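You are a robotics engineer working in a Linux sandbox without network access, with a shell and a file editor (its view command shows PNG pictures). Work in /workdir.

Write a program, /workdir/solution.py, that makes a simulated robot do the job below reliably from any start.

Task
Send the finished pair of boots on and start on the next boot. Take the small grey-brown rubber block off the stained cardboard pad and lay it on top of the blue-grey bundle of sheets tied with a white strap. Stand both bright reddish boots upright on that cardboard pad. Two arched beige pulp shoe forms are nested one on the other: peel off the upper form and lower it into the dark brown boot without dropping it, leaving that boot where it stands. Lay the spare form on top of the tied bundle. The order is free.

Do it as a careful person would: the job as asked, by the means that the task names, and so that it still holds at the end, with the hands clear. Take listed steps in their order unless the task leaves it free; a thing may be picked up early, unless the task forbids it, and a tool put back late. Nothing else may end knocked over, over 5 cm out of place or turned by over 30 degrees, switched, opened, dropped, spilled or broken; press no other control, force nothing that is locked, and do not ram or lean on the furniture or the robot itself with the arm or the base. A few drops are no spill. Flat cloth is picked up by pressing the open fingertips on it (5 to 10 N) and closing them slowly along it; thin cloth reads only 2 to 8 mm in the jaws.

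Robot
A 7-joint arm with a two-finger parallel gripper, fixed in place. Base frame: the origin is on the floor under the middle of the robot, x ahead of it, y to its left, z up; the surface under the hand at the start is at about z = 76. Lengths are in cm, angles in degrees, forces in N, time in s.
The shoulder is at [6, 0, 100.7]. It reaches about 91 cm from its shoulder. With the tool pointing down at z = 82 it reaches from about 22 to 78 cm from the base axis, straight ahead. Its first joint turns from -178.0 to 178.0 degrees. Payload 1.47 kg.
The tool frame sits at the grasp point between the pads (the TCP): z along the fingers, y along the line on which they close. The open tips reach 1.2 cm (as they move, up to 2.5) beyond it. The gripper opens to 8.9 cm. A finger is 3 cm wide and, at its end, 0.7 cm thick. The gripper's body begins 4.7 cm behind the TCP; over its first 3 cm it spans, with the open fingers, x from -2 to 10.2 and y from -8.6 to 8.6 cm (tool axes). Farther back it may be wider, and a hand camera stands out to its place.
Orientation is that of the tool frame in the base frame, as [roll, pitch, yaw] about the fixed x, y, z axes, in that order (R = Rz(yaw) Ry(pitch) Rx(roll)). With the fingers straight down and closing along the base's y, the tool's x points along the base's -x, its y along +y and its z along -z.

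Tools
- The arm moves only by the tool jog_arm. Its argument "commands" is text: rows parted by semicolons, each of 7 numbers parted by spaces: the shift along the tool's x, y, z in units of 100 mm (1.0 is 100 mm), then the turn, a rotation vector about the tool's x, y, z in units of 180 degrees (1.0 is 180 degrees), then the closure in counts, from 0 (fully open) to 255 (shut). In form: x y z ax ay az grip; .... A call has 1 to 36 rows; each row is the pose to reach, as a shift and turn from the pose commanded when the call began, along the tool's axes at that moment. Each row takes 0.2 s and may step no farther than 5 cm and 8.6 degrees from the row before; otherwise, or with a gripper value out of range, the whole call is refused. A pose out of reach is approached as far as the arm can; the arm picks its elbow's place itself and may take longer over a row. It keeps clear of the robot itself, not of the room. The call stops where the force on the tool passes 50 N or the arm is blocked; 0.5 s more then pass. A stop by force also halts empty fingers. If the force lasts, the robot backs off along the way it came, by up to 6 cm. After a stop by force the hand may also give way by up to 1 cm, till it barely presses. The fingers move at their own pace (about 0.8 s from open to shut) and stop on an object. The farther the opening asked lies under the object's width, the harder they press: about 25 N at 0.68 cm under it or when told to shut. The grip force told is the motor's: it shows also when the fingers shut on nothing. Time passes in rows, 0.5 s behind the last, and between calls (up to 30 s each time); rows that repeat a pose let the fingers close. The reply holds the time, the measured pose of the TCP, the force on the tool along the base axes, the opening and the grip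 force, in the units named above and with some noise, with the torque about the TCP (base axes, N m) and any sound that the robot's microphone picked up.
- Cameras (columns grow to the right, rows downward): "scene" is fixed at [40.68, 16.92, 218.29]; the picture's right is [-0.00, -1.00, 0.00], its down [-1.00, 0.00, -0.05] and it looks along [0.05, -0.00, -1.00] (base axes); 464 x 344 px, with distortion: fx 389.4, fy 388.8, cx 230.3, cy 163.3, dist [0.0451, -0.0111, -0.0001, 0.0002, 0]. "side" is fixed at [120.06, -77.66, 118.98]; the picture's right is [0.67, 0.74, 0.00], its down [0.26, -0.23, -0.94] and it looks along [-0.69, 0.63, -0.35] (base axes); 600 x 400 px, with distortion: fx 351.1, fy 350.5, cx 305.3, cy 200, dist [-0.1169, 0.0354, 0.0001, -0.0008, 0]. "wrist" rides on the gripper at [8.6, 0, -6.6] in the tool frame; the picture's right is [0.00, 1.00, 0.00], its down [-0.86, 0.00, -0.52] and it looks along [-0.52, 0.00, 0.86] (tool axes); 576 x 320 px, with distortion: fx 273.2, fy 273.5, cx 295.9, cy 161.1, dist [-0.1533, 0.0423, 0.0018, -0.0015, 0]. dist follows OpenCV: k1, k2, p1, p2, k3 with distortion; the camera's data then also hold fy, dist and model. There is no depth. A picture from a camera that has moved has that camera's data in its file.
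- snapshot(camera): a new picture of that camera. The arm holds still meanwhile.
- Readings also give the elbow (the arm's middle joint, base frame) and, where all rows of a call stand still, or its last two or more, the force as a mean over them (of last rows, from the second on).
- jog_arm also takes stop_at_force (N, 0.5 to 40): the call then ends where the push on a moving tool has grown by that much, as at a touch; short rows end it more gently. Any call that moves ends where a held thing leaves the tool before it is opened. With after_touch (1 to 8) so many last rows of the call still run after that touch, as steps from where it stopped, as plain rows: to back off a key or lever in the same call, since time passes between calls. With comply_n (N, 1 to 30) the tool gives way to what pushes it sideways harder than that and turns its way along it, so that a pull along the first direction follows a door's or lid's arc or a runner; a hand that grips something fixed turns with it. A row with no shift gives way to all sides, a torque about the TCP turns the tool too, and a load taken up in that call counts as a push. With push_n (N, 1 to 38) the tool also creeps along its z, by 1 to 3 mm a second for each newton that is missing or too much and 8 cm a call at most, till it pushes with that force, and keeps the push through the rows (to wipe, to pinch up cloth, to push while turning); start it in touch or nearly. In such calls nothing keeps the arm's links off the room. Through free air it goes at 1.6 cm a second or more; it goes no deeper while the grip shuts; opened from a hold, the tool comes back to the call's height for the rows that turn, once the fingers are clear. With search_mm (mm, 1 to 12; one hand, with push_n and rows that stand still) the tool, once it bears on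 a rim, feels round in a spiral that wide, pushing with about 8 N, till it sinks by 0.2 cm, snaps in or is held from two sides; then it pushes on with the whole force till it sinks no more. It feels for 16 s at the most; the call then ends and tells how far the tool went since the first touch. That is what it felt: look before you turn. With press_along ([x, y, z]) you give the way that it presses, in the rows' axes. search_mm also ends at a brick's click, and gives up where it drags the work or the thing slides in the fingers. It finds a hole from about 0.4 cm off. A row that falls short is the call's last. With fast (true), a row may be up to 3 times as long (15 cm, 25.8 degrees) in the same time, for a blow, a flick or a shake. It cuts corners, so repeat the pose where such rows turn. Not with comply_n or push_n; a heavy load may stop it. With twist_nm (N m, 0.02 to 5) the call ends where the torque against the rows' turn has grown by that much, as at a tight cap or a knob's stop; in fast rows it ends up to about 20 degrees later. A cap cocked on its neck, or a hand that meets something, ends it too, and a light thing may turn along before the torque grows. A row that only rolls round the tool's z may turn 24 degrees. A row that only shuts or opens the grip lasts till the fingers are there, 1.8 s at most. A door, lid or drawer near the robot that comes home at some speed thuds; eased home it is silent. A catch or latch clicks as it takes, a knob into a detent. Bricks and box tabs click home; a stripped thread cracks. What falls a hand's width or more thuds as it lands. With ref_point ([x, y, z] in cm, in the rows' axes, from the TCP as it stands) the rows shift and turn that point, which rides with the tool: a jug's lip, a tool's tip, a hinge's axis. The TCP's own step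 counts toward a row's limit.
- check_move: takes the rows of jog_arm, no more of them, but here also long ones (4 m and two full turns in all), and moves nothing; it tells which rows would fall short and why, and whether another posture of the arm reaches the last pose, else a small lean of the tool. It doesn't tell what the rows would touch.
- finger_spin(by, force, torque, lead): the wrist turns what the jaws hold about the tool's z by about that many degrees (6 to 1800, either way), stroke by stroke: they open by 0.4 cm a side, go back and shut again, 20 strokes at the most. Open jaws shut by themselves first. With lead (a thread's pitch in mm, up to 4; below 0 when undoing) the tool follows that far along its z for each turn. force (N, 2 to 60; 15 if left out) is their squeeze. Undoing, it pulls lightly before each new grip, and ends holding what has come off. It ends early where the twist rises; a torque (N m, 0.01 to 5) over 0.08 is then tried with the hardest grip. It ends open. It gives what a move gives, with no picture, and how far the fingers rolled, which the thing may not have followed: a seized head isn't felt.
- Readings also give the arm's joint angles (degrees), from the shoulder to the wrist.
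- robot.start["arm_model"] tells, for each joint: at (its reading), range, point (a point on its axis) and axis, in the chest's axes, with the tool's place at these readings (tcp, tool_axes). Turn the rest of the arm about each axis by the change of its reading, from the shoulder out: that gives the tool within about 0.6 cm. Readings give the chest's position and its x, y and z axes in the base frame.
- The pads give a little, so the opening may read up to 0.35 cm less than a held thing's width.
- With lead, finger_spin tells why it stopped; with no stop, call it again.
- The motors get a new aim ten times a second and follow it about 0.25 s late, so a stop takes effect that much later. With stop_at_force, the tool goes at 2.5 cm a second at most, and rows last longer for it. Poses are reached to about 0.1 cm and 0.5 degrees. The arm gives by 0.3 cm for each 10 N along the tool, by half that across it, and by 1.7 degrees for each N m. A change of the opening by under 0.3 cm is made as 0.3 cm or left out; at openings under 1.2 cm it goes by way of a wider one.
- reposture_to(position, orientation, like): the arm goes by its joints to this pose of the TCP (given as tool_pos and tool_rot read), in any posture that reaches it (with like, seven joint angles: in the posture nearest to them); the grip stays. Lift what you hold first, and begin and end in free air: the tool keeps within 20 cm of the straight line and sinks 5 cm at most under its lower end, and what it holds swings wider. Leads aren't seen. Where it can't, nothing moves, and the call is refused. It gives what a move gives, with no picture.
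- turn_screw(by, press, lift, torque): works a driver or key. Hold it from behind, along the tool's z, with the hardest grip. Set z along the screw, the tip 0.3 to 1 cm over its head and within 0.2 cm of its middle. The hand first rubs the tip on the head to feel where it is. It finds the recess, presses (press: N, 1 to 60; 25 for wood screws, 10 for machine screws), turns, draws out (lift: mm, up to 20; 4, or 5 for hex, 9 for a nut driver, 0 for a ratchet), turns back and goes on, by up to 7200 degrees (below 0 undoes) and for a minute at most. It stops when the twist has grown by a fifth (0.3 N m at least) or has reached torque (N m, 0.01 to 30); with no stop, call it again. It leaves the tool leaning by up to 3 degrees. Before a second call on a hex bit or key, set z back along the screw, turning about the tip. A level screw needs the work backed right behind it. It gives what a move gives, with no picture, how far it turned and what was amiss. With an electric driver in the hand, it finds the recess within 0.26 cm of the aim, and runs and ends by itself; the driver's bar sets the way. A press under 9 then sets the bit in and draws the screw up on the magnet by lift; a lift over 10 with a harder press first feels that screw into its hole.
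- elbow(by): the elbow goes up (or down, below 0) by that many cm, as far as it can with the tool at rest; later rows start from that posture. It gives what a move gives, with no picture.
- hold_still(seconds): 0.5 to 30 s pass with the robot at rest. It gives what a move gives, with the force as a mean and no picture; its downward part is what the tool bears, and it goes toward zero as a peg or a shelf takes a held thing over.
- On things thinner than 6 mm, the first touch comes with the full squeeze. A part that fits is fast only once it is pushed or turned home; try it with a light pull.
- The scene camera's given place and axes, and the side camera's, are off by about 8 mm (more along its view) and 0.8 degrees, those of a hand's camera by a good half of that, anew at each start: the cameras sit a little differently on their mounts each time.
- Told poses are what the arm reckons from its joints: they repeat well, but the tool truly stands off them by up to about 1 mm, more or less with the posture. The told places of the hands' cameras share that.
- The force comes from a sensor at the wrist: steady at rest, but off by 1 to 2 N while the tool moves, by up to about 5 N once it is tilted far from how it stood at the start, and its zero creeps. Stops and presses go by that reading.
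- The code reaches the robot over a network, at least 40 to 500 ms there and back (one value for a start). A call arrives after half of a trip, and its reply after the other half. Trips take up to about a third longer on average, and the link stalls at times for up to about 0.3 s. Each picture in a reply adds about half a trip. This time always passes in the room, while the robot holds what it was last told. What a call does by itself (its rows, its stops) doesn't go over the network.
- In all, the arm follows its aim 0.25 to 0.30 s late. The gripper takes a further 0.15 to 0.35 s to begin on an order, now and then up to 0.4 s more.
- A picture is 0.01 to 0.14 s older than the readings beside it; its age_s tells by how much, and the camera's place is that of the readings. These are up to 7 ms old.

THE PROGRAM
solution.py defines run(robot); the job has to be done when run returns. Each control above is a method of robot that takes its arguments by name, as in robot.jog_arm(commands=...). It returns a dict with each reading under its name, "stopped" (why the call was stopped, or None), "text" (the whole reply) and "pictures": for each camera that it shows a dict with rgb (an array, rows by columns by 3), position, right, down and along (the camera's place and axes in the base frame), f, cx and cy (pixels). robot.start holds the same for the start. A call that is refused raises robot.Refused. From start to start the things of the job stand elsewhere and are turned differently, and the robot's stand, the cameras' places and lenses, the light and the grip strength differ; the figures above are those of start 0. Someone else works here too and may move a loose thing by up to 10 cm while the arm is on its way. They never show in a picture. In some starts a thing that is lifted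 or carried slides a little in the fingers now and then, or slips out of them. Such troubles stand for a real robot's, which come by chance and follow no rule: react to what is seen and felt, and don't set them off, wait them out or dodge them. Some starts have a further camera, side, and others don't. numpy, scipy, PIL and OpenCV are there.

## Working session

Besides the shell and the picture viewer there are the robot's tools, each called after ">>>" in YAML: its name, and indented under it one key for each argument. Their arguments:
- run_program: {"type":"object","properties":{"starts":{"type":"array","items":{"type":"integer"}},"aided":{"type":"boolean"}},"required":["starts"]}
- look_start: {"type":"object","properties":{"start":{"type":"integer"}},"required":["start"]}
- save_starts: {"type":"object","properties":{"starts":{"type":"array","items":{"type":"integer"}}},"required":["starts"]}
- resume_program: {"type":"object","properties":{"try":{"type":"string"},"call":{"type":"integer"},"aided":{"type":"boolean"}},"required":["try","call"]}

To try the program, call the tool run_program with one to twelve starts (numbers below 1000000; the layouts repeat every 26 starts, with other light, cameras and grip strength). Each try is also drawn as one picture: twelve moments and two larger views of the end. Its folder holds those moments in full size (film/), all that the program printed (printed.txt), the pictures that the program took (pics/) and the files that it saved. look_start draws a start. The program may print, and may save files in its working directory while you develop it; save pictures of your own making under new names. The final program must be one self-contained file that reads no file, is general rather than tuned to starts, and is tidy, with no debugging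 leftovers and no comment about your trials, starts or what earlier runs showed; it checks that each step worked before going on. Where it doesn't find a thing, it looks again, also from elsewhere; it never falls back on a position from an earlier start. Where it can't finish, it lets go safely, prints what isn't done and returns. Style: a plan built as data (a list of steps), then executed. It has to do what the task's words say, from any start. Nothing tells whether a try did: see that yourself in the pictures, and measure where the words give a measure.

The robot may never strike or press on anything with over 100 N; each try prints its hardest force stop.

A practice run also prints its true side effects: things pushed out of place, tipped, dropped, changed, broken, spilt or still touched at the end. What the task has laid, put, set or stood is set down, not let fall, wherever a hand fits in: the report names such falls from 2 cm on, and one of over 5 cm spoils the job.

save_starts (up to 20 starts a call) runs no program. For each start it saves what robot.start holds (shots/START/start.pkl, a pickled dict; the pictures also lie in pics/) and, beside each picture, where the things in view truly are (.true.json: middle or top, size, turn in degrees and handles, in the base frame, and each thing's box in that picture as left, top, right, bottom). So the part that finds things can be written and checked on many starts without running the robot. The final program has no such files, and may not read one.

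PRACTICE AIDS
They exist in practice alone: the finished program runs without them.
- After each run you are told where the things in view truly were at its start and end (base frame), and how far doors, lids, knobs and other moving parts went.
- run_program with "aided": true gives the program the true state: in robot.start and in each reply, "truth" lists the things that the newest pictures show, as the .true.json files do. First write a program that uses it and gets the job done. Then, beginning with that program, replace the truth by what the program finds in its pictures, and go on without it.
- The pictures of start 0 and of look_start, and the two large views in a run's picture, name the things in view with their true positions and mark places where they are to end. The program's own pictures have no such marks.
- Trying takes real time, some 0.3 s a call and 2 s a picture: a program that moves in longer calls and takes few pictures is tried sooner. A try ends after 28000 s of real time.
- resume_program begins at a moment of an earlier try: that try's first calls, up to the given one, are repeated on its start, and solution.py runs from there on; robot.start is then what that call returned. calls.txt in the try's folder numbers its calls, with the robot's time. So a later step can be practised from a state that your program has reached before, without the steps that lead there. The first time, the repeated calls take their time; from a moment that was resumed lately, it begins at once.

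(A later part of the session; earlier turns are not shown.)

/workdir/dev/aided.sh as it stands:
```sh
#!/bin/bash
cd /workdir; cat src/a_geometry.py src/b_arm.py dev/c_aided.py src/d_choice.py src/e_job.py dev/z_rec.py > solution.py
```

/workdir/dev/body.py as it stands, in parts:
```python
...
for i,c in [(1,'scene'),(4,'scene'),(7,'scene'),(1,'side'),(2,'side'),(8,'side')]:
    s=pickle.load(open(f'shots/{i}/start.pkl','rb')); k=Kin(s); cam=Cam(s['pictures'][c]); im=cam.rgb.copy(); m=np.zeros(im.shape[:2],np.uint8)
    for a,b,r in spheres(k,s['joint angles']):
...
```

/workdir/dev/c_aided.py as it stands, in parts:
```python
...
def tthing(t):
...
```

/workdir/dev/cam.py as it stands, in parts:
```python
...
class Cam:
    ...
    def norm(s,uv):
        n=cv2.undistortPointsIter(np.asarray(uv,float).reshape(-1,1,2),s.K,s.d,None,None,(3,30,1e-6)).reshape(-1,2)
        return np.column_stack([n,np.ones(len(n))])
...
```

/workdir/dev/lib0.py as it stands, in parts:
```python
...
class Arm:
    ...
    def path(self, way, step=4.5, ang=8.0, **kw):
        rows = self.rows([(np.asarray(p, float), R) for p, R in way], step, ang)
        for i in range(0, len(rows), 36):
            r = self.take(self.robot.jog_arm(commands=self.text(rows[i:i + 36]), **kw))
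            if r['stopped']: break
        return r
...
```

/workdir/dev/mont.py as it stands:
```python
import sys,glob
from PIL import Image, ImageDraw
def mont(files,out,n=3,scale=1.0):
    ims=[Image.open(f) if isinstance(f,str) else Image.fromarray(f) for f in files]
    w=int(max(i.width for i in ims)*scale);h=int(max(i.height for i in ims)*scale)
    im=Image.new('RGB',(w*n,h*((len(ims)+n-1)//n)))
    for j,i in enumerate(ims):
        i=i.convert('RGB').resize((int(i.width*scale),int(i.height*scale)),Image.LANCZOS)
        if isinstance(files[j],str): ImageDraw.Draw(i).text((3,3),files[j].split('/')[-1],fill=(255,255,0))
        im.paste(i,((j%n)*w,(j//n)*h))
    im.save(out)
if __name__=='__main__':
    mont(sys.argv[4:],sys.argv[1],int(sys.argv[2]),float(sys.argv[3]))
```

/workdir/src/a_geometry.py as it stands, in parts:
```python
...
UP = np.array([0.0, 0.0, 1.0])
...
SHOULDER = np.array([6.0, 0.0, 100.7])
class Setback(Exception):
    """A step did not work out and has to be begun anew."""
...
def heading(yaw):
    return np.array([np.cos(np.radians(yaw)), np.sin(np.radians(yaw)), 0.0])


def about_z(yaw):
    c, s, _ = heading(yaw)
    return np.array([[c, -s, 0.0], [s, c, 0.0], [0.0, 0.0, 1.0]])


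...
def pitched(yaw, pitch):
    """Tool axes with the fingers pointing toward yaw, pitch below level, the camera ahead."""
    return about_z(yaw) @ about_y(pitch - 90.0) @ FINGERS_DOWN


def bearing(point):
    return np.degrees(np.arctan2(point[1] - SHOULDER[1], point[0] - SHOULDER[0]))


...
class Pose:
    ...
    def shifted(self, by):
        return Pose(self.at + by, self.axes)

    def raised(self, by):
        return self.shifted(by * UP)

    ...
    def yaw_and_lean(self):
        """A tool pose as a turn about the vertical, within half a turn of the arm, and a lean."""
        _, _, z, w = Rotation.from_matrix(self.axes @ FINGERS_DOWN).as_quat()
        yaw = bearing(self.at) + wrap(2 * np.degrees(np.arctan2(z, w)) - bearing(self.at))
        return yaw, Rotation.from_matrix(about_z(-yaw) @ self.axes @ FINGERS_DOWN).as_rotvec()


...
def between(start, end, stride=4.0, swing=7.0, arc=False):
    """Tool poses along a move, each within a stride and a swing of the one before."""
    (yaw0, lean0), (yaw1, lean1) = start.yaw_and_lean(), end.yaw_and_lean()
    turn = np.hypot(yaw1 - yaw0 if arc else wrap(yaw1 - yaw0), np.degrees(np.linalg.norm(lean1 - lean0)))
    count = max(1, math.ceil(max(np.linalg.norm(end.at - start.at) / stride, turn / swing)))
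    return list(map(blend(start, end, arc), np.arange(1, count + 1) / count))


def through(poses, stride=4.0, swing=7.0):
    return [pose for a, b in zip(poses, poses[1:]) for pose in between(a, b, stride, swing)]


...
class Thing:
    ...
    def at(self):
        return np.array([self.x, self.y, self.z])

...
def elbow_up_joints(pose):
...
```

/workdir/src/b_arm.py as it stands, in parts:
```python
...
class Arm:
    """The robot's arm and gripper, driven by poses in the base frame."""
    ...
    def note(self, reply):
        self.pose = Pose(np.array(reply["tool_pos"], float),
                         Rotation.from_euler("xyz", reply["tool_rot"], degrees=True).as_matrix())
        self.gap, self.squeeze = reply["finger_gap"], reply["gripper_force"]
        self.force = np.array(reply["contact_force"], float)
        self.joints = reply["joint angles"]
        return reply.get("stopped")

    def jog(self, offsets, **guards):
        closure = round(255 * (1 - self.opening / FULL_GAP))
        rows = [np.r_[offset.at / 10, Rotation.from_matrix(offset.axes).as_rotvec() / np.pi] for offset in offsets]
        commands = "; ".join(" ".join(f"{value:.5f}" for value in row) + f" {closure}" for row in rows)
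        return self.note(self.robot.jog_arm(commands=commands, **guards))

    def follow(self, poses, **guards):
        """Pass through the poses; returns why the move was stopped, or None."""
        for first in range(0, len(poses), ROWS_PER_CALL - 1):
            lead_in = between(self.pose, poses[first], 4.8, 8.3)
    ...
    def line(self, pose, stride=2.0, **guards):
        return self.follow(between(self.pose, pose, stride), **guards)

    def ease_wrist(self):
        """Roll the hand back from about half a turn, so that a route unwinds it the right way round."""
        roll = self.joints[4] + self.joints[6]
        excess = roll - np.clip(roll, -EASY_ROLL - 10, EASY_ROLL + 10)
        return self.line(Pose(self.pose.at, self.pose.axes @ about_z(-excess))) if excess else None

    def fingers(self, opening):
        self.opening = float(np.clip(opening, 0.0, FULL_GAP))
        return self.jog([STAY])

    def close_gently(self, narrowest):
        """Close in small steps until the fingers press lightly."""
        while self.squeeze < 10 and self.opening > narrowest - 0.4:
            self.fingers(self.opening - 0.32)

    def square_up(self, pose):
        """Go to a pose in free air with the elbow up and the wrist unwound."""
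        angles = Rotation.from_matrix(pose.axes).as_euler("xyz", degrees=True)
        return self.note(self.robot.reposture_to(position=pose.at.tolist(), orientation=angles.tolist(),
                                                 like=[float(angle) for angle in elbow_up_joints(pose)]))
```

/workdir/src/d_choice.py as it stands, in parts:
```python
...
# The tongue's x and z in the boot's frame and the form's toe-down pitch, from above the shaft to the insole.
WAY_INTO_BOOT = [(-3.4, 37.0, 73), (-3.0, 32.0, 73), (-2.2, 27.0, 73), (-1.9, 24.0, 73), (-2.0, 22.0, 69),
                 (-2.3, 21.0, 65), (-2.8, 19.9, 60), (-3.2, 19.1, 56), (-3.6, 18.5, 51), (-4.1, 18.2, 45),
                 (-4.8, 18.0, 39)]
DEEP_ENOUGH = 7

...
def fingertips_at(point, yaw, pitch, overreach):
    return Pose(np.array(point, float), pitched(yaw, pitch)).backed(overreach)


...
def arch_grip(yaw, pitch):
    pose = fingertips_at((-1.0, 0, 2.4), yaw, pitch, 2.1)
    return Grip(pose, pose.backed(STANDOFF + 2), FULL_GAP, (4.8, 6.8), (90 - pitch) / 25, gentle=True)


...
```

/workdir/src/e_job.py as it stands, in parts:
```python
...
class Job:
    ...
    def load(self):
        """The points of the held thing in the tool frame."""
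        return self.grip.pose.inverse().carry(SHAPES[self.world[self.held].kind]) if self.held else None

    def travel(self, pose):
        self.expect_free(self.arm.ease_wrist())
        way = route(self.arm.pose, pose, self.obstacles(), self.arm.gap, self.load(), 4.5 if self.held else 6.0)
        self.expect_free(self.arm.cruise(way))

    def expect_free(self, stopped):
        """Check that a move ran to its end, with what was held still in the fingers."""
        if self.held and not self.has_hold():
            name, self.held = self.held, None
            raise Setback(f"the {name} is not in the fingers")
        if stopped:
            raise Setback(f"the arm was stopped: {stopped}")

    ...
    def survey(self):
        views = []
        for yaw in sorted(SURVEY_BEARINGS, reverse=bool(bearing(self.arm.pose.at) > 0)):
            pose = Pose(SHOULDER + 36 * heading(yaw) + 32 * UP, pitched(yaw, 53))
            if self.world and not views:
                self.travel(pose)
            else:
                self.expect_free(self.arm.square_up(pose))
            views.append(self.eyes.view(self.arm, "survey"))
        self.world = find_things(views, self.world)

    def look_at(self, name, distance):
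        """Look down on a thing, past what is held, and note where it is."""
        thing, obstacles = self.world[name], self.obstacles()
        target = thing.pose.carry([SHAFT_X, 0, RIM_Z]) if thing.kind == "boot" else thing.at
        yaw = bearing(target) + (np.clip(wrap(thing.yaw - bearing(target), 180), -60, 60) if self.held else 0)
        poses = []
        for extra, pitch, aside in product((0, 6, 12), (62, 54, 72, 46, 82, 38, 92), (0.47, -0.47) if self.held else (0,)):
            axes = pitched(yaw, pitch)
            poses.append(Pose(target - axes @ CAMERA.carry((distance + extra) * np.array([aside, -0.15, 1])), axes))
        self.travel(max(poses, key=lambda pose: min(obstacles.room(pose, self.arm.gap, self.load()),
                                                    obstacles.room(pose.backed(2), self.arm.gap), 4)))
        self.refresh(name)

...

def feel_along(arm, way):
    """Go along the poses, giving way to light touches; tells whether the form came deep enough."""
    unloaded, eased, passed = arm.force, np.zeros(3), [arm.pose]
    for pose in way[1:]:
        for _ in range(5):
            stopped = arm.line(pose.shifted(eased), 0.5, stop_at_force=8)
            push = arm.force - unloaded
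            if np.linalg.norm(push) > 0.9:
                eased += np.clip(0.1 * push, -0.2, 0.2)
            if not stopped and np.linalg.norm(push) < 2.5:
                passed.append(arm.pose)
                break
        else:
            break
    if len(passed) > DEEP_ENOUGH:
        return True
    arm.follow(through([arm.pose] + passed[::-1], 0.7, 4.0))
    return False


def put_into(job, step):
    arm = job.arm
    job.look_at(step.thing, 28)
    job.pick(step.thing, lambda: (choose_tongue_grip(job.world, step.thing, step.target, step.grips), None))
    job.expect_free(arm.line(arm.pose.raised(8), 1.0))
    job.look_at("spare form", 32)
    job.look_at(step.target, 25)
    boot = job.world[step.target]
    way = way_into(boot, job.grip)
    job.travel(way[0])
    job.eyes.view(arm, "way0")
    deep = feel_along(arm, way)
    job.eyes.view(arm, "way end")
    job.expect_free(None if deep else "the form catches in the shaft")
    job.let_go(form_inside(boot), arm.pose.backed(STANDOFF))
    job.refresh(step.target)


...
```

View /workdir/dev/m.png

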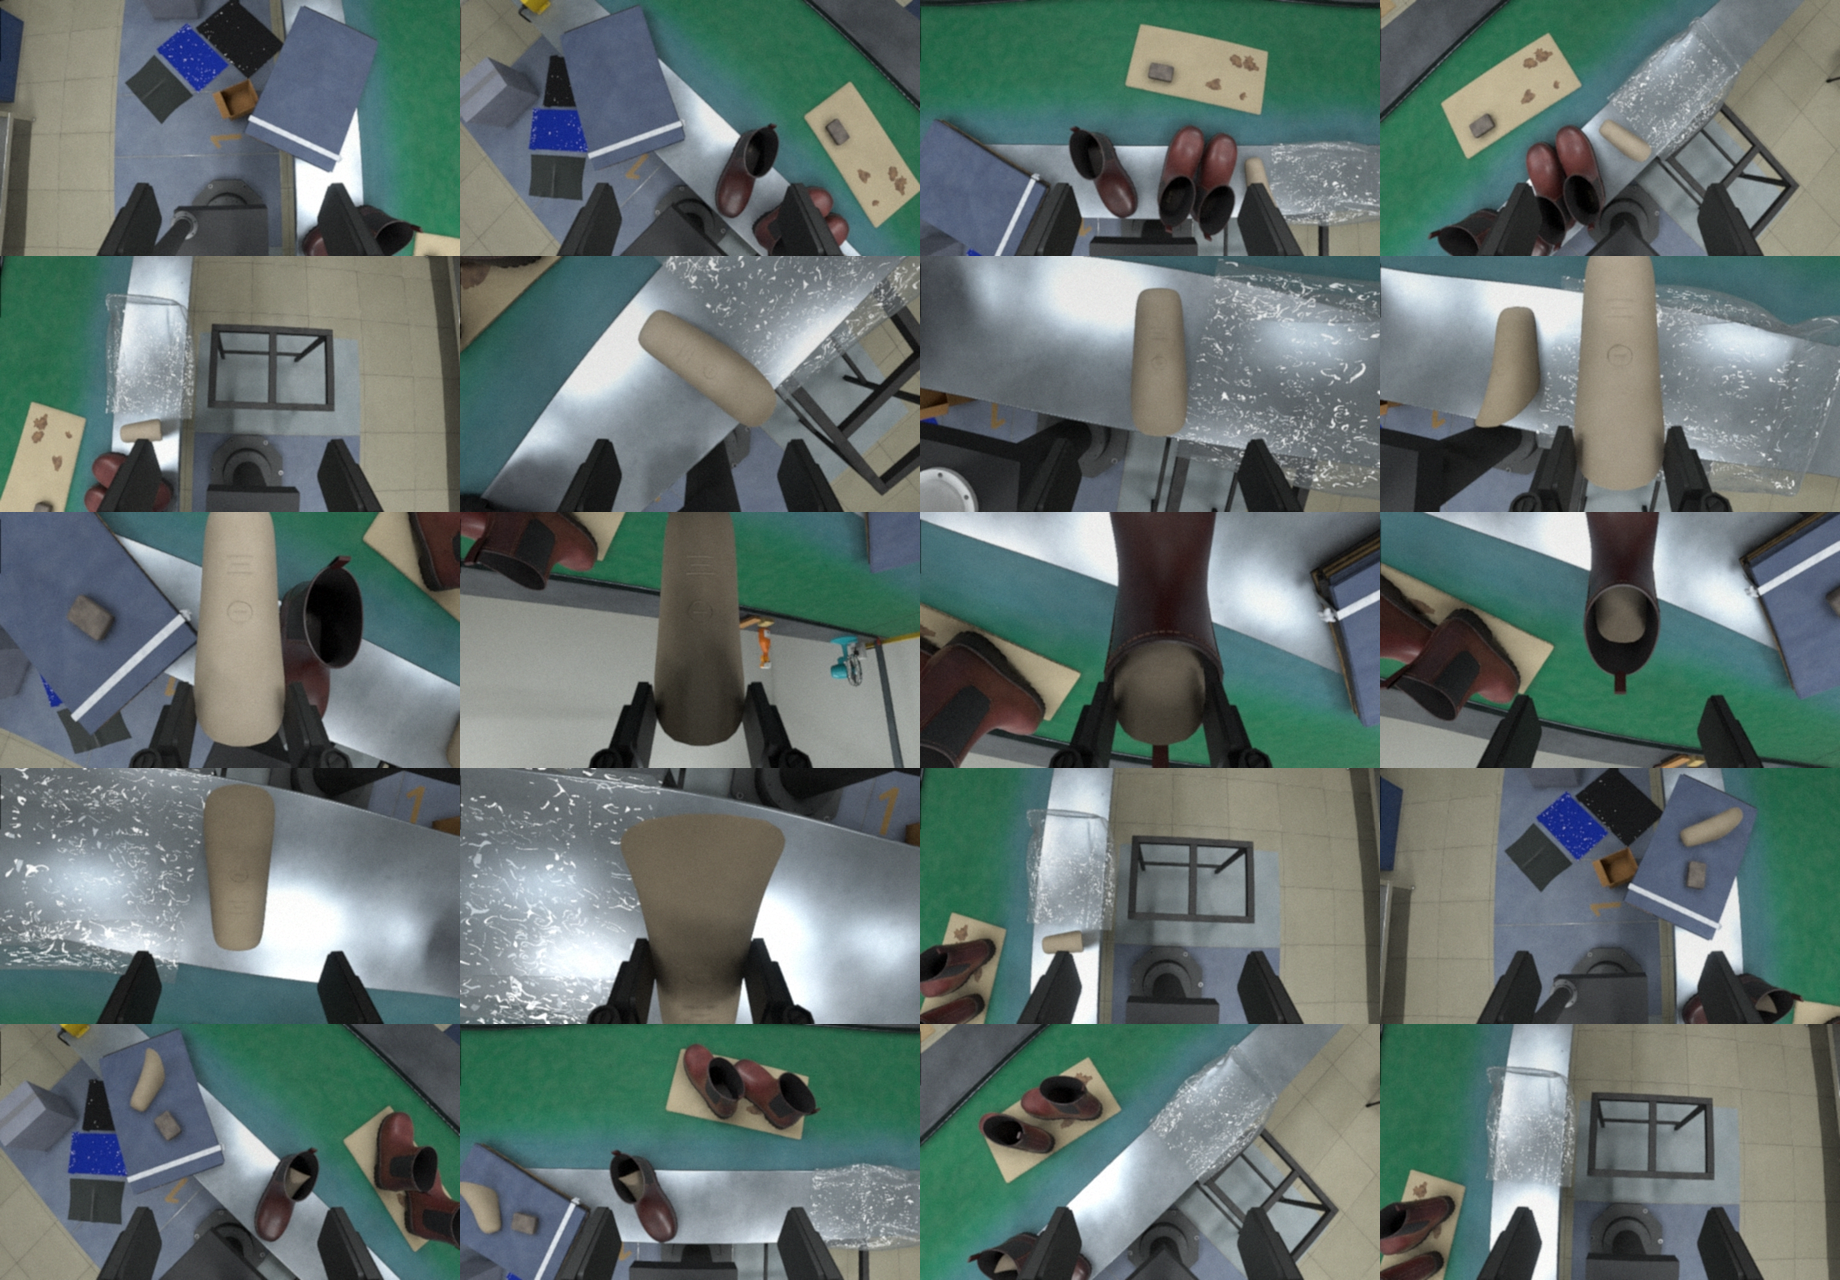

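```bash
cd /workdir; python - <<'EOF'
import pickle,numpy as np
for i in range(0,26,3):
    s=pickle.load(open(f'shots/{i}/start.pkl','rb')); print(i,s['tool_pos'],s['tool_rot'],np.round(s['joint angles']))
s=open('src/b_arm.py').read()
a=s.index('    def ease_wrist'); b=s.index('    def fingers')
s=s[:a]+'''    def ease_wrist(self):
        """Bring a hand that is wound past half a turn back within it, so that routes unwind it."""
        yaw, roll = self.pose.yaw_and_lean()[0] - bearing(self.pose.at), self.joints[4] + self.joints[6]
        if yaw * roll > 120 ** 2:
            return self.line(Pose(self.pose.at, about_z(185 * np.sign(yaw) - yaw) @ self.pose.axes))
        return None

'''+s[b:]
s=s.replace("        while self.squeeze < 10 and self.opening > narrowest - 0.4:","        while narrowest < self.gap < self.opening + 0.45:")
s=s.replace('''        return self.note(self.robot.jog_arm(commands=commands, **guards))
''','''        try:
            return self.note(self.robot.jog_arm(commands=commands, **guards))
        except self.robot.Refused as refusal:
            raise Setback(f"a move was refused: {refusal}") from refusal
''')
a=s.index('    def square_up')
s=s[:a]+'''    def square_up(self, pose):
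        """Take up a pose in free air again with the elbow up, where the arm finds a way to."""
        angles = Rotation.from_matrix(pose.axes).as_euler("xyz", degrees=True)
        try:
            return self.note(self.robot.reposture_to(position=pose.at.tolist(), orientation=angles.tolist(),
                                                     like=[float(angle) for angle in elbow_up_joints(pose)]))
        except self.robot.Refused:
            return None
'''
open('src/b_arm.py','w').write(s)
s=open('src/e_job.py').read()
s=s.replace('''            pose = Pose(SHOULDER + 36 * heading(yaw) + 32 * UP, pitched(yaw, 53))
            if self.world and not views:
                self.travel(pose)
            else:
                self.expect_free(self.arm.square_up(pose))
''','''            self.travel(Pose(SHOULDER + 36 * heading(yaw) + 32 * UP, pitched(yaw, 53)))
''')
s=s.replace("(0.47, -0.47)","(0.53, -0.53)")
a=s.index('def feel_along'); b=s.index('def put_into')
s=s[:a]+'''def feel_along(arm, way):
    """Go down the way, yielding to light touches; backs out again unless the form comes deep enough."""
    unloaded = []
    for pose in way[:2]:
        arm.follow(between(arm.pose, pose) + [pose] * 3)
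        unloaded.append(arm.force)
    pitches = np.array(WAY_INTO_BOOT)[:, 2]
    shares = (pitches - pitches[0]) / (pitches[1] - pitches[0])
    eased, passed = np.zeros(3), way[:2]
    for pose, share in zip(way[2:], shares[2:]):
        for _ in range(5):
            stopped = arm.line(pose.shifted(eased), 0.5, stop_at_force=8)
            push = arm.force - (1 - share) * unloaded[0] - share * unloaded[1]
            if np.linalg.norm(push) > 0.9:
                eased += np.clip(0.1 * push, -0.2, 0.2)
            if not stopped and np.linalg.norm(push) < 2.5:
                passed.append(arm.pose)
                break
        else:
            break
    if len(passed) > DEEP_ENOUGH:
        return True
    arm.follow(through([arm.pose] + passed[::-1], 0.7, 4.0))
    return False


'''+s[b:]
open('src/e_job.py','w').write(s)
s=open('src/d_choice.py').read()
s=s.replace('''WAY_INTO_BOOT = [(-3.4, 37.0, 73), (-3.0, 32.0, 73), (-2.2, 27.0, 73), (-1.9, 24.0, 73), (-2.0, 22.0, 69),
                 (-2.3, 21.0, 65), (-2.8, 19.9, 60), (-3.2, 19.1, 56), (-3.6, 18.5, 51), (-4.1, 18.2, 45),
                 (-4.8, 18.0, 39)]
DEEP_ENOUGH = 7''','''WAY_INTO_BOOT = [(-4.0, 37.0, 39), (-3.4, 36.0, 73), (-3.0, 32.0, 73), (-2.2, 27.0, 73), (-1.9, 24.0, 73),
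                 (-2.0, 22.0, 69), (-2.3, 21.0, 65), (-2.8, 19.9, 60), (-3.2, 19.1, 56), (-3.6, 18.5, 51),
                 (-4.1, 18.2, 45), (-4.8, 18.0, 39)]
DEEP_ENOUGH = 8''')
s=s.replace("(4.8, 6.8)","(4.4, 6.2)")
open('src/d_choice.py','w').write(s)
EOF
dev/aided.sh
```

```text
0 [37.01, 4.22, 123.5] [180.0, 0.0, 180.0] [  84.  -38.  -39.   91.  -26.  117. -141.]
3 [33.7, -19.9, 126.32] [-180.0, 0.0, 179.9] [-34. -14.  -2.  81.  -0. 113. 145.]
6 [4.27, 31.8, 126.42] [-179.9, 0.1, -180.0] [ 93. -18.   0.  84.   0. 114. -87.]
9 [7.62, -31.12, 125.92] [-180.0, 0.0, -180.0] [-87. -20.   0.  87.  -0. 113.  93.]
12 [35.88, 7.02, 123.28] [-180.0, 0.0, -179.9] [  87.  -38.  -38.   93.  -25.  117. -136.]
15 [28.33, -14.95, 127.4] [-180.0, 0.0, 179.9] [-39. -25.   3.  88.   1. 117. 144.]
18 [38.06, 26.34, 121.31] [-180.0, 0.1, -180.0] [  40.   -6.    0.   82.    0.  104. -141.]
21 [16.48, -34.01, 117.62] [179.9, 0.0, -180.0] [-69. -20.  -3. 102.  -1.  98. 108.]
24 [21.54, -32.02, 118.53] [-180.0, 0.0, -180.0] [-64. -19.   0. 100.  -0.  99. 116.]
```

>>> run_program:
  starts: [6,1,2,3,4,5]
  aided: true

```text
start 6: the program ran to its end; ended at 388 s after 203 calls; force stops 0; side effects: none; picture: runs/038_start6/film.png
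truly, at the start (base frame, cm): crepe rubber block middle [77.3, 49.9, 77.0], turned 143.0 degrees; tied sheet bundle top [2.0, 57.3, 81.5], turned -38.0 degrees; reddish right boot middle [49.3, 12.0, 85.8], turned 22.0 degrees; stained cardboard pad middle [64.8, 53.2, 75.7], turned 143.0 degrees; reddish left boot middle [44.1, 20.2, 85.9], turned 29.0 degrees; pulp shoe form middle [57.8, -0.2, 81.3], turned 55.0 degrees; dark right boot middle [26.4, 35.5, 85.8], turned -132.0 degrees; pulp shoe form middle [57.8, -0.3, 80.9], turned 55.0 degrees
truly, at the end (base frame, cm): crepe rubber block middle [9.8, 54.1, 82.6], turned 157.0 degrees; tied sheet bundle top [2.0, 57.3, 81.5], turned -38.0 degrees; reddish right boot middle [72.0, 47.9, 85.7], turned 0.0 degrees; stained cardboard pad middle [64.8, 53.2, 75.7], turned 143.0 degrees; reddish left boot middle [57.0, 59.2, 85.7], turned 9.0 degrees; pulp shoe form middle [27.6, 37.1, 86.1], turned -132.0 degrees; dark right boot middle [26.4, 35.5, 85.8], turned -132.0 degrees; pulp shoe form middle [-4.3, 62.2, 86.4], turned -99.0 degrees
Setback in 'lower the upper form into the dark boot': the spare form is not where it was.
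All done.

start 1: the program ran to its end; ended at 270 s after 152 calls; force stops 0; side effects: none; picture: runs/038_start1/film.png
truly, at the start (base frame, cm): crepe rubber block middle [43.1, -66.8, 77.0], turned 41.0 degrees; tied sheet bundle top [71.2, 17.6, 81.5], turned -140.0 degrees; reddish right boot middle [15.6, -38.7, 85.8], turned -68.0 degrees; stained cardboard pad middle [48.9, -55.2, 75.7], turned 41.0 degrees; reddish left boot middle [23.8, -33.5, 85.9], turned -61.0 degrees; pulp shoe form middle [3.3, -47.2, 81.3], turned -35.0 degrees; dark right boot middle [36.6, -17.6, 85.8], turned -70.0 degrees; pulp shoe form middle [3.3, -47.2, 80.9], turned -35.0 degrees
truly, at the end (base frame, cm): crepe rubber block middle [63.9, 13.9, 82.6], turned 100.0 degrees; tied sheet bundle top [71.2, 17.6, 81.5], turned -140.0 degrees; reddish right boot middle [41.0, -62.0, 85.7], turned 0.0 degrees; stained cardboard pad middle [49.0, -55.2, 75.7], turned 41.0 degrees; reddish left boot middle [55.3, -49.7, 85.7], turned 1.0 degrees; pulp shoe form middle [35.9, -16.0, 86.5], turned -70.0 degrees; dark right boot middle [36.6, -17.6, 85.8], turned -70.0 degrees; pulp shoe form middle [77.5, 22.6, 86.4], turned -20.0 degrees
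truly, parts that move: ledge stop button slides from 0 (shut) to 4 (open) mm: -0 at the start, -0 to -0 on the way, -0 at the end
All done.

start 2: the program ran to its end; ended at 339 s after 160 calls; force stops 0; side effects: none; picture: runs/038_start2/film.png
truly, at the start (base frame, cm): crepe rubber block middle [42.6, -67.9, 77.0], turned 42.0 degrees; tied sheet bundle top [71.9, 25.0, 81.5], turned 3.0 degrees; reddish right boot middle [22.6, -31.6, 85.8], turned -68.0 degrees; stained cardboard pad middle [48.1, -56.1, 75.7], turned 42.0 degrees; reddish left boot middle [30.8, -26.4, 85.9], turned -61.0 degrees; pulp shoe form middle [10.4, -40.2, 81.3], turned -35.0 degrees; dark right boot middle [48.1, -5.7, 85.8], turned 137.0 degrees; pulp shoe form middle [10.3, -40.1, 80.9], turned -35.0 degrees
truly, at the end (base frame, cm): crepe rubber block middle [64.1, 22.7, 82.6], turned 108.0 degrees; tied sheet bundle top [71.9, 25.0, 81.5], turned 3.0 degrees; reddish right boot middle [40.5, -62.9, 85.7], turned 2.0 degrees; stained cardboard pad middle [48.1, -56.1, 75.7], turned 42.0 degrees; reddish left boot middle [54.7, -50.5, 85.7], turned 2.0 degrees; pulp shoe form middle [49.5, -6.9, 86.4], turned 137.0 degrees; dark right boot middle [48.1, -5.7, 85.8], turned 137.0 degrees; pulp shoe form middle [80.2, 19.4, 86.4], turned 3.0 degrees
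All done.

start 3: the program ran to its end; ended at 611 s after 353 calls; force stops 0; side effects: none; picture: runs/038_start3/film.png
truly, at the start (base frame, cm): crepe rubber block middle [70.0, 7.0, 77.0], turned -90.0 degrees; tied sheet bundle top [46.3, 60.5, 81.5], turned 86.0 degrees; reddish right boot middle [48.4, -11.3, 85.8], turned -23.0 degrees; stained cardboard pad middle [75.0, -5.0, 75.7], turned -90.0 degrees; reddish left boot middle [50.5, -1.9, 85.9], turned -16.0 degrees; pulp shoe form middle [45.7, -26.1, 81.3], turned 10.0 degrees; dark right boot middle [47.9, 16.1, 85.8], turned 10.0 degrees; pulp shoe form middle [45.7, -26.1, 80.9], turned 10.0 degrees
truly, at the end (base frame, cm): crepe rubber block middle [43.8, 52.6, 82.6], turned 71.0 degrees; tied sheet bundle top [46.3, 60.5, 81.5], turned 86.0 degrees; reddish right boot middle [75.0, -14.2, 85.7], turned 49.0 degrees; stained cardboard pad middle [75.0, -5.0, 75.7], turned -90.0 degrees; reddish left boot middle [74.2, 4.6, 85.7], turned 50.0 degrees; pulp shoe form middle [46.1, -26.2, 81.2], turned 9.0 degrees; dark right boot middle [47.9, 16.1, 85.8], turned 10.0 degrees; pulp shoe form middle [45.9, -26.3, 80.9], turned 9.0 degrees
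Setback in 'lower the upper form into the dark boot': the spare form is not where it was.
Setback in 'lower the upper form into the dark boot': the spare form is not where it was.
Setback in 'lay the spare form on the bundle': the spare form is not in the fingers.
Setback in 'lay the spare form on the bundle': the spare form is not in the fingers.
Setback in 'lower the upper form into the dark boot': the spare form is not where it was.
Setback in 'lower the upper form into the dark boot': the spare form is not where it was.
Setback in 'lay the spare form on the bundle': the spare form is not in the fingers.
Setback in 'lay the spare form on the bundle': the spare form is not in the fingers.

start 4: the program ran to its end; ended at 323 s after 149 calls; force stops 0; side effects: none; picture: runs/038_start4/film.png
truly, at the start (base frame, cm): crepe rubber block middle [75.1, -19.7, 77.0], turned 95.0 degrees; tied sheet bundle top [37.3, 55.1, 81.5], turned 73.0 degrees; reddish right boot middle [38.4, -16.3, 85.8], turned -23.0 degrees; stained cardboard pad middle [69.1, -8.1, 75.7], turned 95.0 degrees; reddish left boot middle [40.5, -6.9, 85.9], turned -15.0 degrees; pulp shoe form middle [35.7, -31.1, 81.3], turned 10.0 degrees; dark right boot middle [37.9, 11.1, 85.8], turned 10.0 degrees; pulp shoe form middle [35.7, -31.1, 80.9], turned 10.0 degrees
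truly, at the end (base frame, cm): crepe rubber block middle [33.0, 48.1, 82.6], turned -122.0 degrees; tied sheet bundle top [37.3, 55.1, 81.5], turned 73.0 degrees; reddish right boot middle [70.1, -17.7, 85.7], turned -45.0 degrees; stained cardboard pad middle [69.1, -8.1, 75.7], turned 95.0 degrees; reddish left boot middle [67.8, 1.7, 85.7], turned -51.0 degrees; pulp shoe form middle [36.0, 10.8, 86.2], turned 12.0 degrees; dark right boot middle [37.9, 11.1, 85.8], turned 10.0 degrees; pulp shoe form middle [39.7, 62.7, 86.4], turned 133.0 degrees
All done.

start 5: the program ran to its end; ended at 313 s after 155 calls; force stops 0; side effects: none; picture: runs/038_start5/film.png
truly, at the start (base frame, cm): crepe rubber block middle [76.1, -47.7, 77.0], turned 67.0 degrees; tied sheet bundle top [32.3, 29.1, 81.5], turned -129.0 degrees; reddish right boot middle [33.4, -41.3, 85.8], turned -23.0 degrees; stained cardboard pad middle [76.2, -34.7, 75.7], turned 67.0 degrees; reddish left boot middle [35.5, -31.9, 85.9], turned -16.0 degrees; pulp shoe form middle [30.7, -56.1, 81.3], turned 10.0 degrees; dark right boot middle [32.9, -13.9, 85.8], turned 10.0 degrees
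truly, at the end (base frame, cm): crepe rubber block middle [36.2, 33.8, 82.6], turned 141.0 degrees; tied sheet bundle top [32.3, 29.1, 81.5], turned -129.0 degrees; reddish right boot middle [71.9, -44.5, 85.7], turned 24.0 degrees; stained cardboard pad middle [76.2, -34.7, 75.7], turned 67.0 degrees; reddish left boot middle [79.8, -26.4, 85.7], turned 31.0 degrees; pulp shoe form middle [31.2, -14.2, 86.2], turned 11.0 degrees; dark right boot middle [32.9, -13.9, 85.8], turned 10.0 degrees; pulp shoe form middle [26.0, 21.4, 86.4], turned 141.0 degrees
All done.
```

```bash
cd /workdir; for s in 3 6 1 2 4 5; do echo "== $s"; grep -v '^   ' runs/038_start$s/log.txt | grep -B2 -A1 'line<put_into' | head -9 | sed -E 's/ T \[[^]]*\]//; s/<carry_out//; s/ q \[[^]]*\]//' | cut -c1-150; done; python - <<'EOF'
import pickle,sys; sys.path[:0]=['dev']
from mont import mont
ims=[]
for k in (3,6,1,2,4,5):
  S=pickle.load(open(f'runs/038_start{k}/myshots.pkl','rb'))
  n=0
  for p,s in zip(S,S[1:]):
    if s['tag']=='spare form' and s['gap']<7 and n<2:
        n+=1
        print(k,[(t['centre'],t['yaw'],t['tilt']) for t in p['truth'] if 'pulp' in t['name']],'->',[(t['centre'],t['yaw'],t['tilt']) for t in s['truth'] if 'pulp' in t['name']]); ims.append(s['pic']['rgb'])
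mont(ims[:6],'dev/m.png',3,1)
EOF
```

```text
== 3
83 fingers<close_gently<has_hold<expect_free<pick t 147.9 [37.75, -27.49, 84.94] F [0.2, -0.1, 0.2] gap 5.25 15.7  
84 line<pick<put_into t 149.7 [37.67, -27.47, 87.95] F [0.2, -0.2, -0.3] gap 5.25 16.2  
85 line<put_into t 151.9 [37.7, -27.5, 95.93] F [0.5, 0.3, -0.2] gap 5.25 15.9  
86 cruise<travel<look_at<put_into t 153.9 [41.17, -44.2, 98.31] F [0.2, -0.5, 0.2] gap 5.25 15.5  
--
121 fingers<close_gently<has_hold<expect_free<pick t 212.4 [37.95, -27.54, 85.01] F [0.2, -0.1, 0.0] gap 5.25 16.0  
122 line<pick<put_into t 214.1 [37.95, -27.51, 87.96] F [0.2, 0.0, -0.5] gap 5.25 16.3  
123 line<put_into t 216.3 [37.91, -27.45, 95.9] F [0.2, 0.1, -0.5] gap 5.25 15.6  
124 cruise<travel<look_at<put_into t 218.2 [41.4, -44.19, 98.36] F [0.5, 0.4, -0.4] gap 5.25 15.5  
== 6
89 fingers<close_gently<has_hold<expect_free<pick t 178.3 [53.31, -6.57, 85.12] F [-0.4, 0.1, 0.4] gap 5.24 16.1  
90 line<pick<put_into t 180.3 [53.29, -6.63, 88.2] F [0.6, 0.3, 0.1] gap 5.24 16.1  
91 line<put_into t 182.6 [53.35, -6.62, 96.17] F [-0.2, 0.4, -0.2] gap 5.24 16.1  
92 cruise<travel<look_at<put_into t 184.6 [39.55, 3.42, 98.29] F [0.0, 0.3, -0.4] gap 5.24 15.8  
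--
129 fingers<close_gently<has_hold<expect_free<pick t 253.2 [53.29, -6.39, 85.21] F [0.1, 0.0, 0.7] gap 5.2 15.7  
130 line<pick<put_into t 255.0 [53.34, -6.46, 88.2] F [0.0, 0.2, 0.3] gap 5.2 15.4  
131 line<put_into t 257.3 [53.29, -6.42, 96.14] F [0.1, 0.2, -0.1] gap 5.2 15.3  
132 cruise<travel<look_at<put_into t 259.4 [39.77, 3.77, 98.34] F [0.2, 0.3, 0.3] gap 5.2 15.9  
== 1
85 fingers<close_gently<has_hold<expect_free<pick t 154.8 [-3.07, -42.74, 85.14] F [-0.3, 0.0, 0.2] gap 5.2 16.7  
86 line<pick<put_into t 156.7 [-3.13, -42.75, 88.15] F [-0.2, -0.2, 0.0] gap 5.2 16.7  
87 line<put_into t 158.9 [-3.1, -42.69, 96.2] F [-0.1, -0.2, 0.0] gap 5.2 16.7  
88 cruise<travel<look_at<put_into t 160.8 [6.81, -28.95, 98.3] F [-0.1, -0.3, 0.2] gap 5.2 16.7  
== 2
87 fingers<close_gently<has_hold<expect_free<pick t 192.3 [4.02, -35.75, 85.22] F [-0.3, -0.4, -0.5] gap 5.2 16.9  
88 line<pick<put_into t 194.3 [4.04, -35.69, 88.13] F [-0.2, -0.2, -0.8] gap 5.2 16.3  
89 line<put_into t 196.9 [4.0, -35.67, 96.18] F [-0.1, -0.2, -0.7] gap 5.2 16.3  
90 cruise<travel<look_at<put_into t 199.1 [-5.53, -49.79, 98.36] F [-0.1, -0.5, -0.9] gap 5.2 16.5  
== 4
82 fingers<close_gently<has_hold<expect_free<pick t 184.0 [28.01, -32.46, 85.16] F [0.2, -0.4, 0.4] gap 5.2 15.7  
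83 line<pick<put_into t 186.0 [28.07, -32.46, 88.16] F [0.0, -0.4, 0.4] gap 5.2 16.4  
84 line<put_into t 188.8 [28.06, -32.38, 96.2] F [0.0, -0.5, -0.3] gap 5.2 16.1  
85 cruise<travel<look_at<put_into t 191.1 [31.25, -49.23, 98.27] F [0.3, -0.5, 0.2] gap 5.2 16.4  
== 5
92 fingers<close_gently<has_hold<expect_free<pick t 191.1 [23.02, -57.4, 85.13] F [-0.7, 0.3, -0.2] gap 5.25 14.9  
93 line<pick<put_into t 193.4 [23.0, -57.48, 88.09] F [-0.6, 0.3, -0.7] gap 5.25 15.6  
94 line<put_into t 195.9 [23.06, -57.51, 96.12] F [-0.6, 0.2, -0.6] gap 5.25 14.8  
95 cruise<travel<look_at<put_into t 198.5 [24.92, -38.39, 98.41] F [-0.4, 0.1, -0.5] gap 5.25 15.1  
3 [([45.7, -26.1, 81.3], 10.0, 3), ([45.7, -26.1, 80.9], 10.0, 3)] -> [([48.5, -43.0, 93.4], 9.0, 6), ([48.3, -43.0, 92.8], 9.0, 8)]
3 [([45.9, -26.1, 81.3], 10.0, 3), ([45.8, -26.1, 80.9], 10.0, 3)] -> [([48.6, -42.9, 93.3], 10.0, 7), ([48.3, -43.0, 92.7], 10.0, 8)]
6 [([57.8, -0.2, 81.3], 55.0, 3), ([57.8, -0.3, 80.9], 55.0, 3)] -> [([44.1, 9.9, 94.4], 54.0, 4), ([44.0, 9.7, 93.8], 54.0, 2)]
6 [([57.9, -0.1, 81.3], 54.0, 3), ([57.8, -0.2, 80.9], 54.0, 3)] -> [([44.4, 10.1, 94.4], 53.0, 4), ([57.7, -0.2, 80.9], 54.0, 3)]
1 [([3.3, -47.2, 81.3], -35.0, 3), ([3.3, -47.2, 80.9], -35.0, 3)] -> [([13.3, -33.5, 94.5], -35.0, 4), ([3.2, -47.1, 80.9], -35.0, 3)]
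2 [([10.4, -40.2, 81.3], -35.0, 3), ([10.3, -40.1, 80.9], -35.0, 3)] -> [([0.9, -54.2, 94.5], -35.0, 4), ([10.2, -40.0, 80.9], -35.0, 3)]
4 [([35.7, -31.1, 81.3], 10.0, 3), ([35.7, -31.1, 80.9], 10.0, 3)] -> [([39.0, -47.9, 94.4], 10.0, 4), ([35.7, -31.1, 80.9], 11.0, 3)]
5 [([30.7, -56.1, 81.3], 10.0, 3)] -> [([32.8, -39.2, 94.6], -6.0, 4), ([30.5, -56.1, 80.9], 10.0, 3)]
```

View /workdir/dev/m.png

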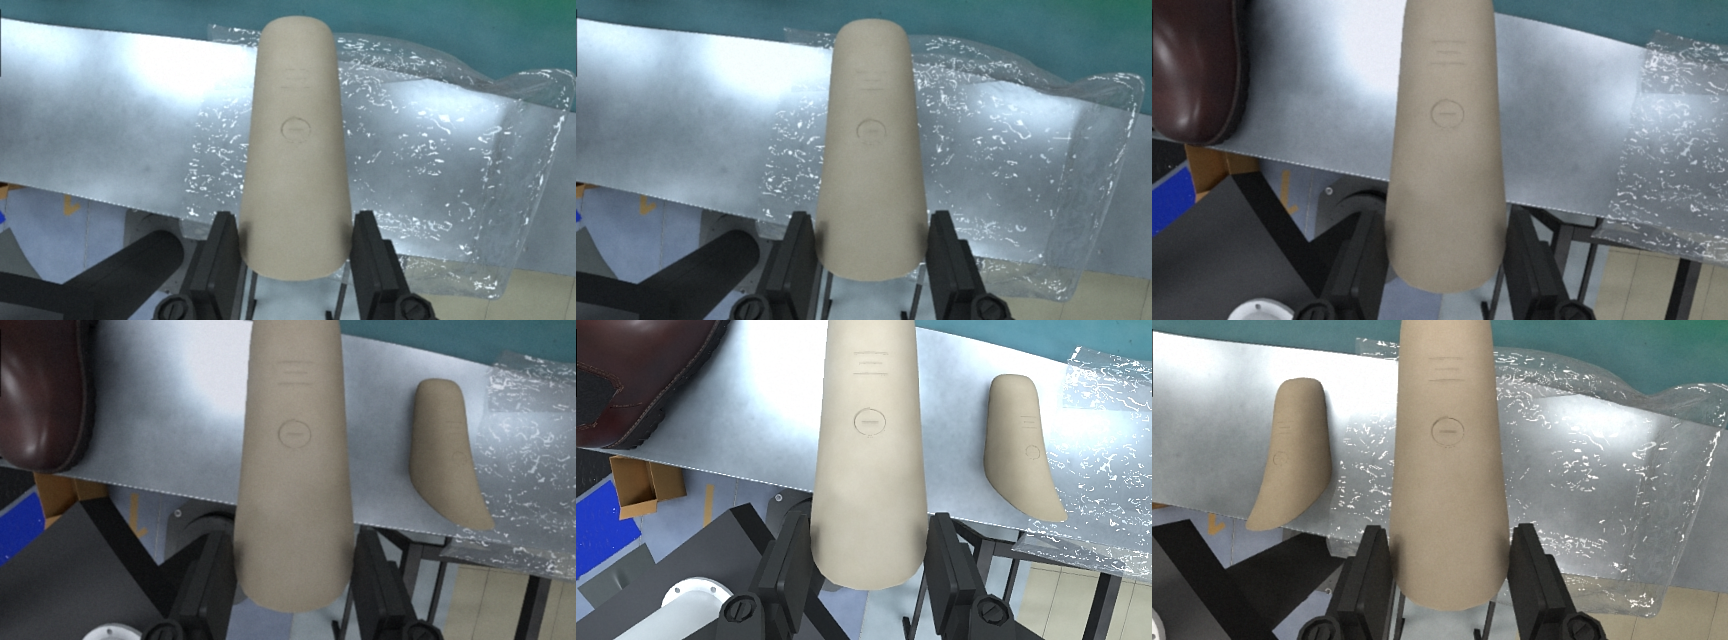

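```bash
cd /workdir; grep -v '^   ' runs/038_start3/log.txt | sed -n '74,80p' | cut -c1-120; grep -n "" runs/038_start3/calls.txt | sed -n '1,3p;56,62p' | cut -c1-100; cat > dev/peel.py <<'EOF'
def run(robot):
    a=Arm(robot); last=[robot.start]; on=a.note
    def note(r): last[0]=r; return on(r)
    a.note=note
    r=robot.snapshot(camera='wrist'); last[0]={**last[0],**r}
    def forms(): return sorted([t for t in last[0]['truth'] if 'pulp' in t['name']],key=lambda t:-t['centre'][2])
    a.fingers(7.2)
    for pitch,x,z,under in TRIALS:
        f=tthing(forms()[0]); p=replace(f,z=76.4).pose@fingertips_at((x,0,z),0,pitch,2.1)
        a.line(p,1)
        a.fingers(5.9 if z<5 else 5.3)
        while a.gap<a.opening+0.12 and a.opening>2: a.fingers(a.opening-.32)
        w=a.gap
        if abs(a.opening-(w-under))>.04:
            if abs(a.opening-(w-under))<.32: a.fingers(w+.3)
            a.fingers(w-under)
        a.line(p.raised(1.6),.4); u,l=forms()
        print((pitch,x,z,under),'w',w,'gap',a.gap,a.squeeze,'upper %.1f t%d lower %.1f t%d'%(u['centre'][2]-81.3,u['tilt'],l['centre'][2]-80.9,l['tilt']),'BOTH' if l['centre'][2]>81.1 else '')
        a.line(p.raised(.05),.4); a.fingers(7.2)
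EOF
(cat src/a_geometry.py src/b_arm.py dev/c_aided.py src/d_choice.py src/e_job.py dev/peel.py; echo "TRIALS=[(p,x,z,u) for p,x,z in [(52,-6.8,6.9),(62,-6.8,6.9),(62,-6.8,7.3),(62,-6.8,7.7),(62,-6.8,6.3),(62,-6.0,6.9),(62,-5.2,6.4),(62,-5.2,5.8)] for u in (.25,.42,.6)]") > solution.py
```

```text
74 cruise<travel<pick<put_into t 134.6 [37.76, -27.5, 93.9] F [-0.1, 0.3, 0.2] T [0.02, 0.03, -0.01] gap 8.83 0.1 q [6, 
75 square_up<cruise<travel<pick<put_into<carry_out t 136.6 [37.77, -27.47, 93.97] F [-0.1, -0.1, -0.2] T [0.07, -0.01, 0
76 view<refresh<pick<put_into<carry_out
77 fingers<pick<put_into<carry_out t 137.9 [37.75, -27.47, 93.97] F [0.2, 0.1, 0.2] T [0.04, 0.06, -0.01] gap 7.23 0.1 q
78 line<pick<put_into<carry_out t 138.9 [37.69, -27.59, 90.79] F [-0.2, -0.3, 0.3] T [0.06, 0.05, 0.01] gap 7.23 0.1 q [
79 line<pick<put_into<carry_out t 141.9 [37.75, -27.48, 84.94] F [0.4, 0.0, 0.1] T [0.05, 0.08, 0.0] gap 7.23 0.0 q [-46
80 fingers<pick<put_into<carry_out t 143.4 [37.75, -27.48, 84.93] F [0.3, 0.0, 0.4] T [0.04, 0.09, 0.0] gap 5.63 0.0 q [
1:1 3.4 s jog_arm
2:2 4.6 s reposture_to
3:3 6.4 s jog_arm
56:56 104.3 s jog_arm
57:57 104.4 s snapshot
58:58 106.4 s jog_arm
59:59 107.5 s jog_arm
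60:60 110.5 s jog_arm
61:61 111.9 s jog_arm
62:62 113.7 s jog_arm
```

>>> resume_program:
  try: "038_start3"
  call: 75
  aided: true

```text
start 3: the program ran to its end; ended at 380 s after 185 calls; force stops 0; side effects: none; picture: runs/039_start3/film.png
truly, at the start (base frame, cm): crepe rubber block middle [70.0, 7.0, 77.0], turned -90.0 degrees; tied sheet bundle top [46.3, 60.5, 81.5], turned 86.0 degrees; reddish right boot middle [48.4, -11.3, 85.8], turned -23.0 degrees; stained cardboard pad middle [75.0, -5.0, 75.7], turned -90.0 degrees; reddish left boot middle [50.5, -1.9, 85.9], turned -16.0 degrees; pulp shoe form middle [45.7, -26.1, 81.3], turned 10.0 degrees; dark right boot middle [47.9, 16.1, 85.8], turned 10.0 degrees; pulp shoe form middle [45.7, -26.1, 80.9], turned 10.0 degrees
truly, at the end (base frame, cm): crepe rubber block middle [43.8, 52.6, 82.6], turned 71.0 degrees; tied sheet bundle top [46.3, 60.5, 81.5], turned 86.0 degrees; reddish right boot middle [75.0, -14.2, 85.7], turned 49.0 degrees; stained cardboard pad middle [75.0, -5.0, 75.7], turned -90.0 degrees; reddish left boot middle [74.2, 4.6, 85.7], turned 50.0 degrees; pulp shoe form middle [46.9, -26.6, 81.1], turned 3.0 degrees; dark right boot middle [47.9, 16.1, 85.8], turned 10.0 degrees; pulp shoe form middle [46.0, -26.6, 80.9], turned 3.0 degrees; clear form bag middle [46.3, -50.1, 78.1]
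(52, -6.8, 6.9, 0.25) w 5.25 gap 5.25 5.7 upper 1.7 t3 lower 0.0 t3 
(52, -6.8, 6.9, 0.42) w 5.25 gap 5.25 10.6 upper 1.4 t3 lower 1.1 t1 BOTH
(52, -6.8, 6.9, 0.6) w 5.25 gap 5.25 15.6 upper 1.6 t4 lower 1.6 t4 BOTH
(62, -6.8, 6.9, 0.25) w 5.25 gap 5.25 5.6 upper 1.5 t4 lower 0.0 t3 
(62, -6.8, 6.9, 0.42) w 5.2 gap 5.2 10.9 upper 1.5 t4 lower 1.1 t0 BOTH
(62, -6.8, 6.9, 0.6) w 5.2 gap 5.2 15.3 upper 1.4 t3 lower 1.0 t1 BOTH
(62, -6.8, 7.3, 0.25) w 5.12 gap 5.12 5.7 upper 1.6 t4 lower 0.0 t3 
(62, -6.8, 7.3, 0.42) w 5.09 gap 5.09 12.5 upper 1.6 t4 lower 0.0 t3 
(62, -6.8, 7.3, 0.6) w 5.04 gap 5.04 16.6 upper 1.5 t4 lower 1.6 t4 BOTH
(62, -6.8, 7.7, 0.25) w 4.72 gap 4.77 6.2 upper 1.5 t4 lower 1.6 t3 BOTH
(62, -6.8, 7.7, 0.42) w 4.77 gap 4.77 11.9 upper 1.3 t4 lower 1.4 t3 BOTH
(62, -6.8, 7.7, 0.6) w 4.72 gap 4.72 16.1 upper 1.5 t4 lower 1.6 t4 BOTH
(62, -6.8, 6.3, 0.25) w 5.36 gap 5.31 6.3 upper 1.4 t4 lower 1.5 t3 BOTH
(62, -6.8, 6.3, 0.42) w 5.36 gap 5.36 9.4 upper 1.5 t4 lower 1.6 t4 BOTH
(62, -6.8, 6.3, 0.6) w 5.36 gap 5.36 16.6 upper 1.5 t4 lower 1.6 t3 BOTH
(62, -6.0, 6.9, 0.25) w 5.28 gap 5.31 6.0 upper 1.5 t4 lower 0.0 t3 
(62, -6.0, 6.9, 0.42) w 5.28 gap 5.2 8.5 upper 1.3 t4 lower 0.0 t3 
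(62, -6.0, 6.9, 0.6) w 5.28 gap 5.28 17.0 upper 1.4 t4 lower 0.0 t3 
(62, -5.2, 6.4, 0.25) w 5.41 gap 5.41 7.7 upper 1.4 t4 lower 0.0 t3 
(62, -5.2, 6.4, 0.42) w 5.36 gap 5.36 8.8 upper 1.5 t5 lower 0.0 t3 
(62, -5.2, 6.4, 0.6) w 5.36 gap 5.36 16.4 upper 1.4 t4 lower 0.0 t3 
(62, -5.2, 5.8, 0.25) w 5.68 gap 5.73 6.0 upper 1.4 t4 lower 0.0 t3 
(62, -5.2, 5.8, 0.42) w 5.63 gap 5.68 10.3 upper 1.3 t4 lower 0.0 t3 
(62, -5.2, 5.8, 0.6) w 5.68 gap 5.68 16.4 upper 1.4 t4 lower 0.0 t3
```

```bash
cd /workdir; sed -i "s/'BOTH' if l/'off %.1f'%tthing(l).pose.inverse().carry(u['centre'])[0],'BOTH' if l/" dev/peel.py; (cat src/a_geometry.py src/b_arm.py dev/c_aided.py src/d_choice.py src/e_job.py dev/peel.py; echo "TRIALS=[(p,x,z,.55) for p in (52,62) for x,z in [(-5.9,6.9),(-5.5,6.9),(-5.9,7.2),(-5.9,6.6),(-5.5,6.6),(-6.2,7.2),(-6.2,6.9),(-6.2,6.6),(-5.5,7.2)]]+[(42,-5.9,6.9,.55),(42,-5.5,6.6,.55),(72,-5.9,6.9,.55)]") > solution.py
```

```text
(no output)
```

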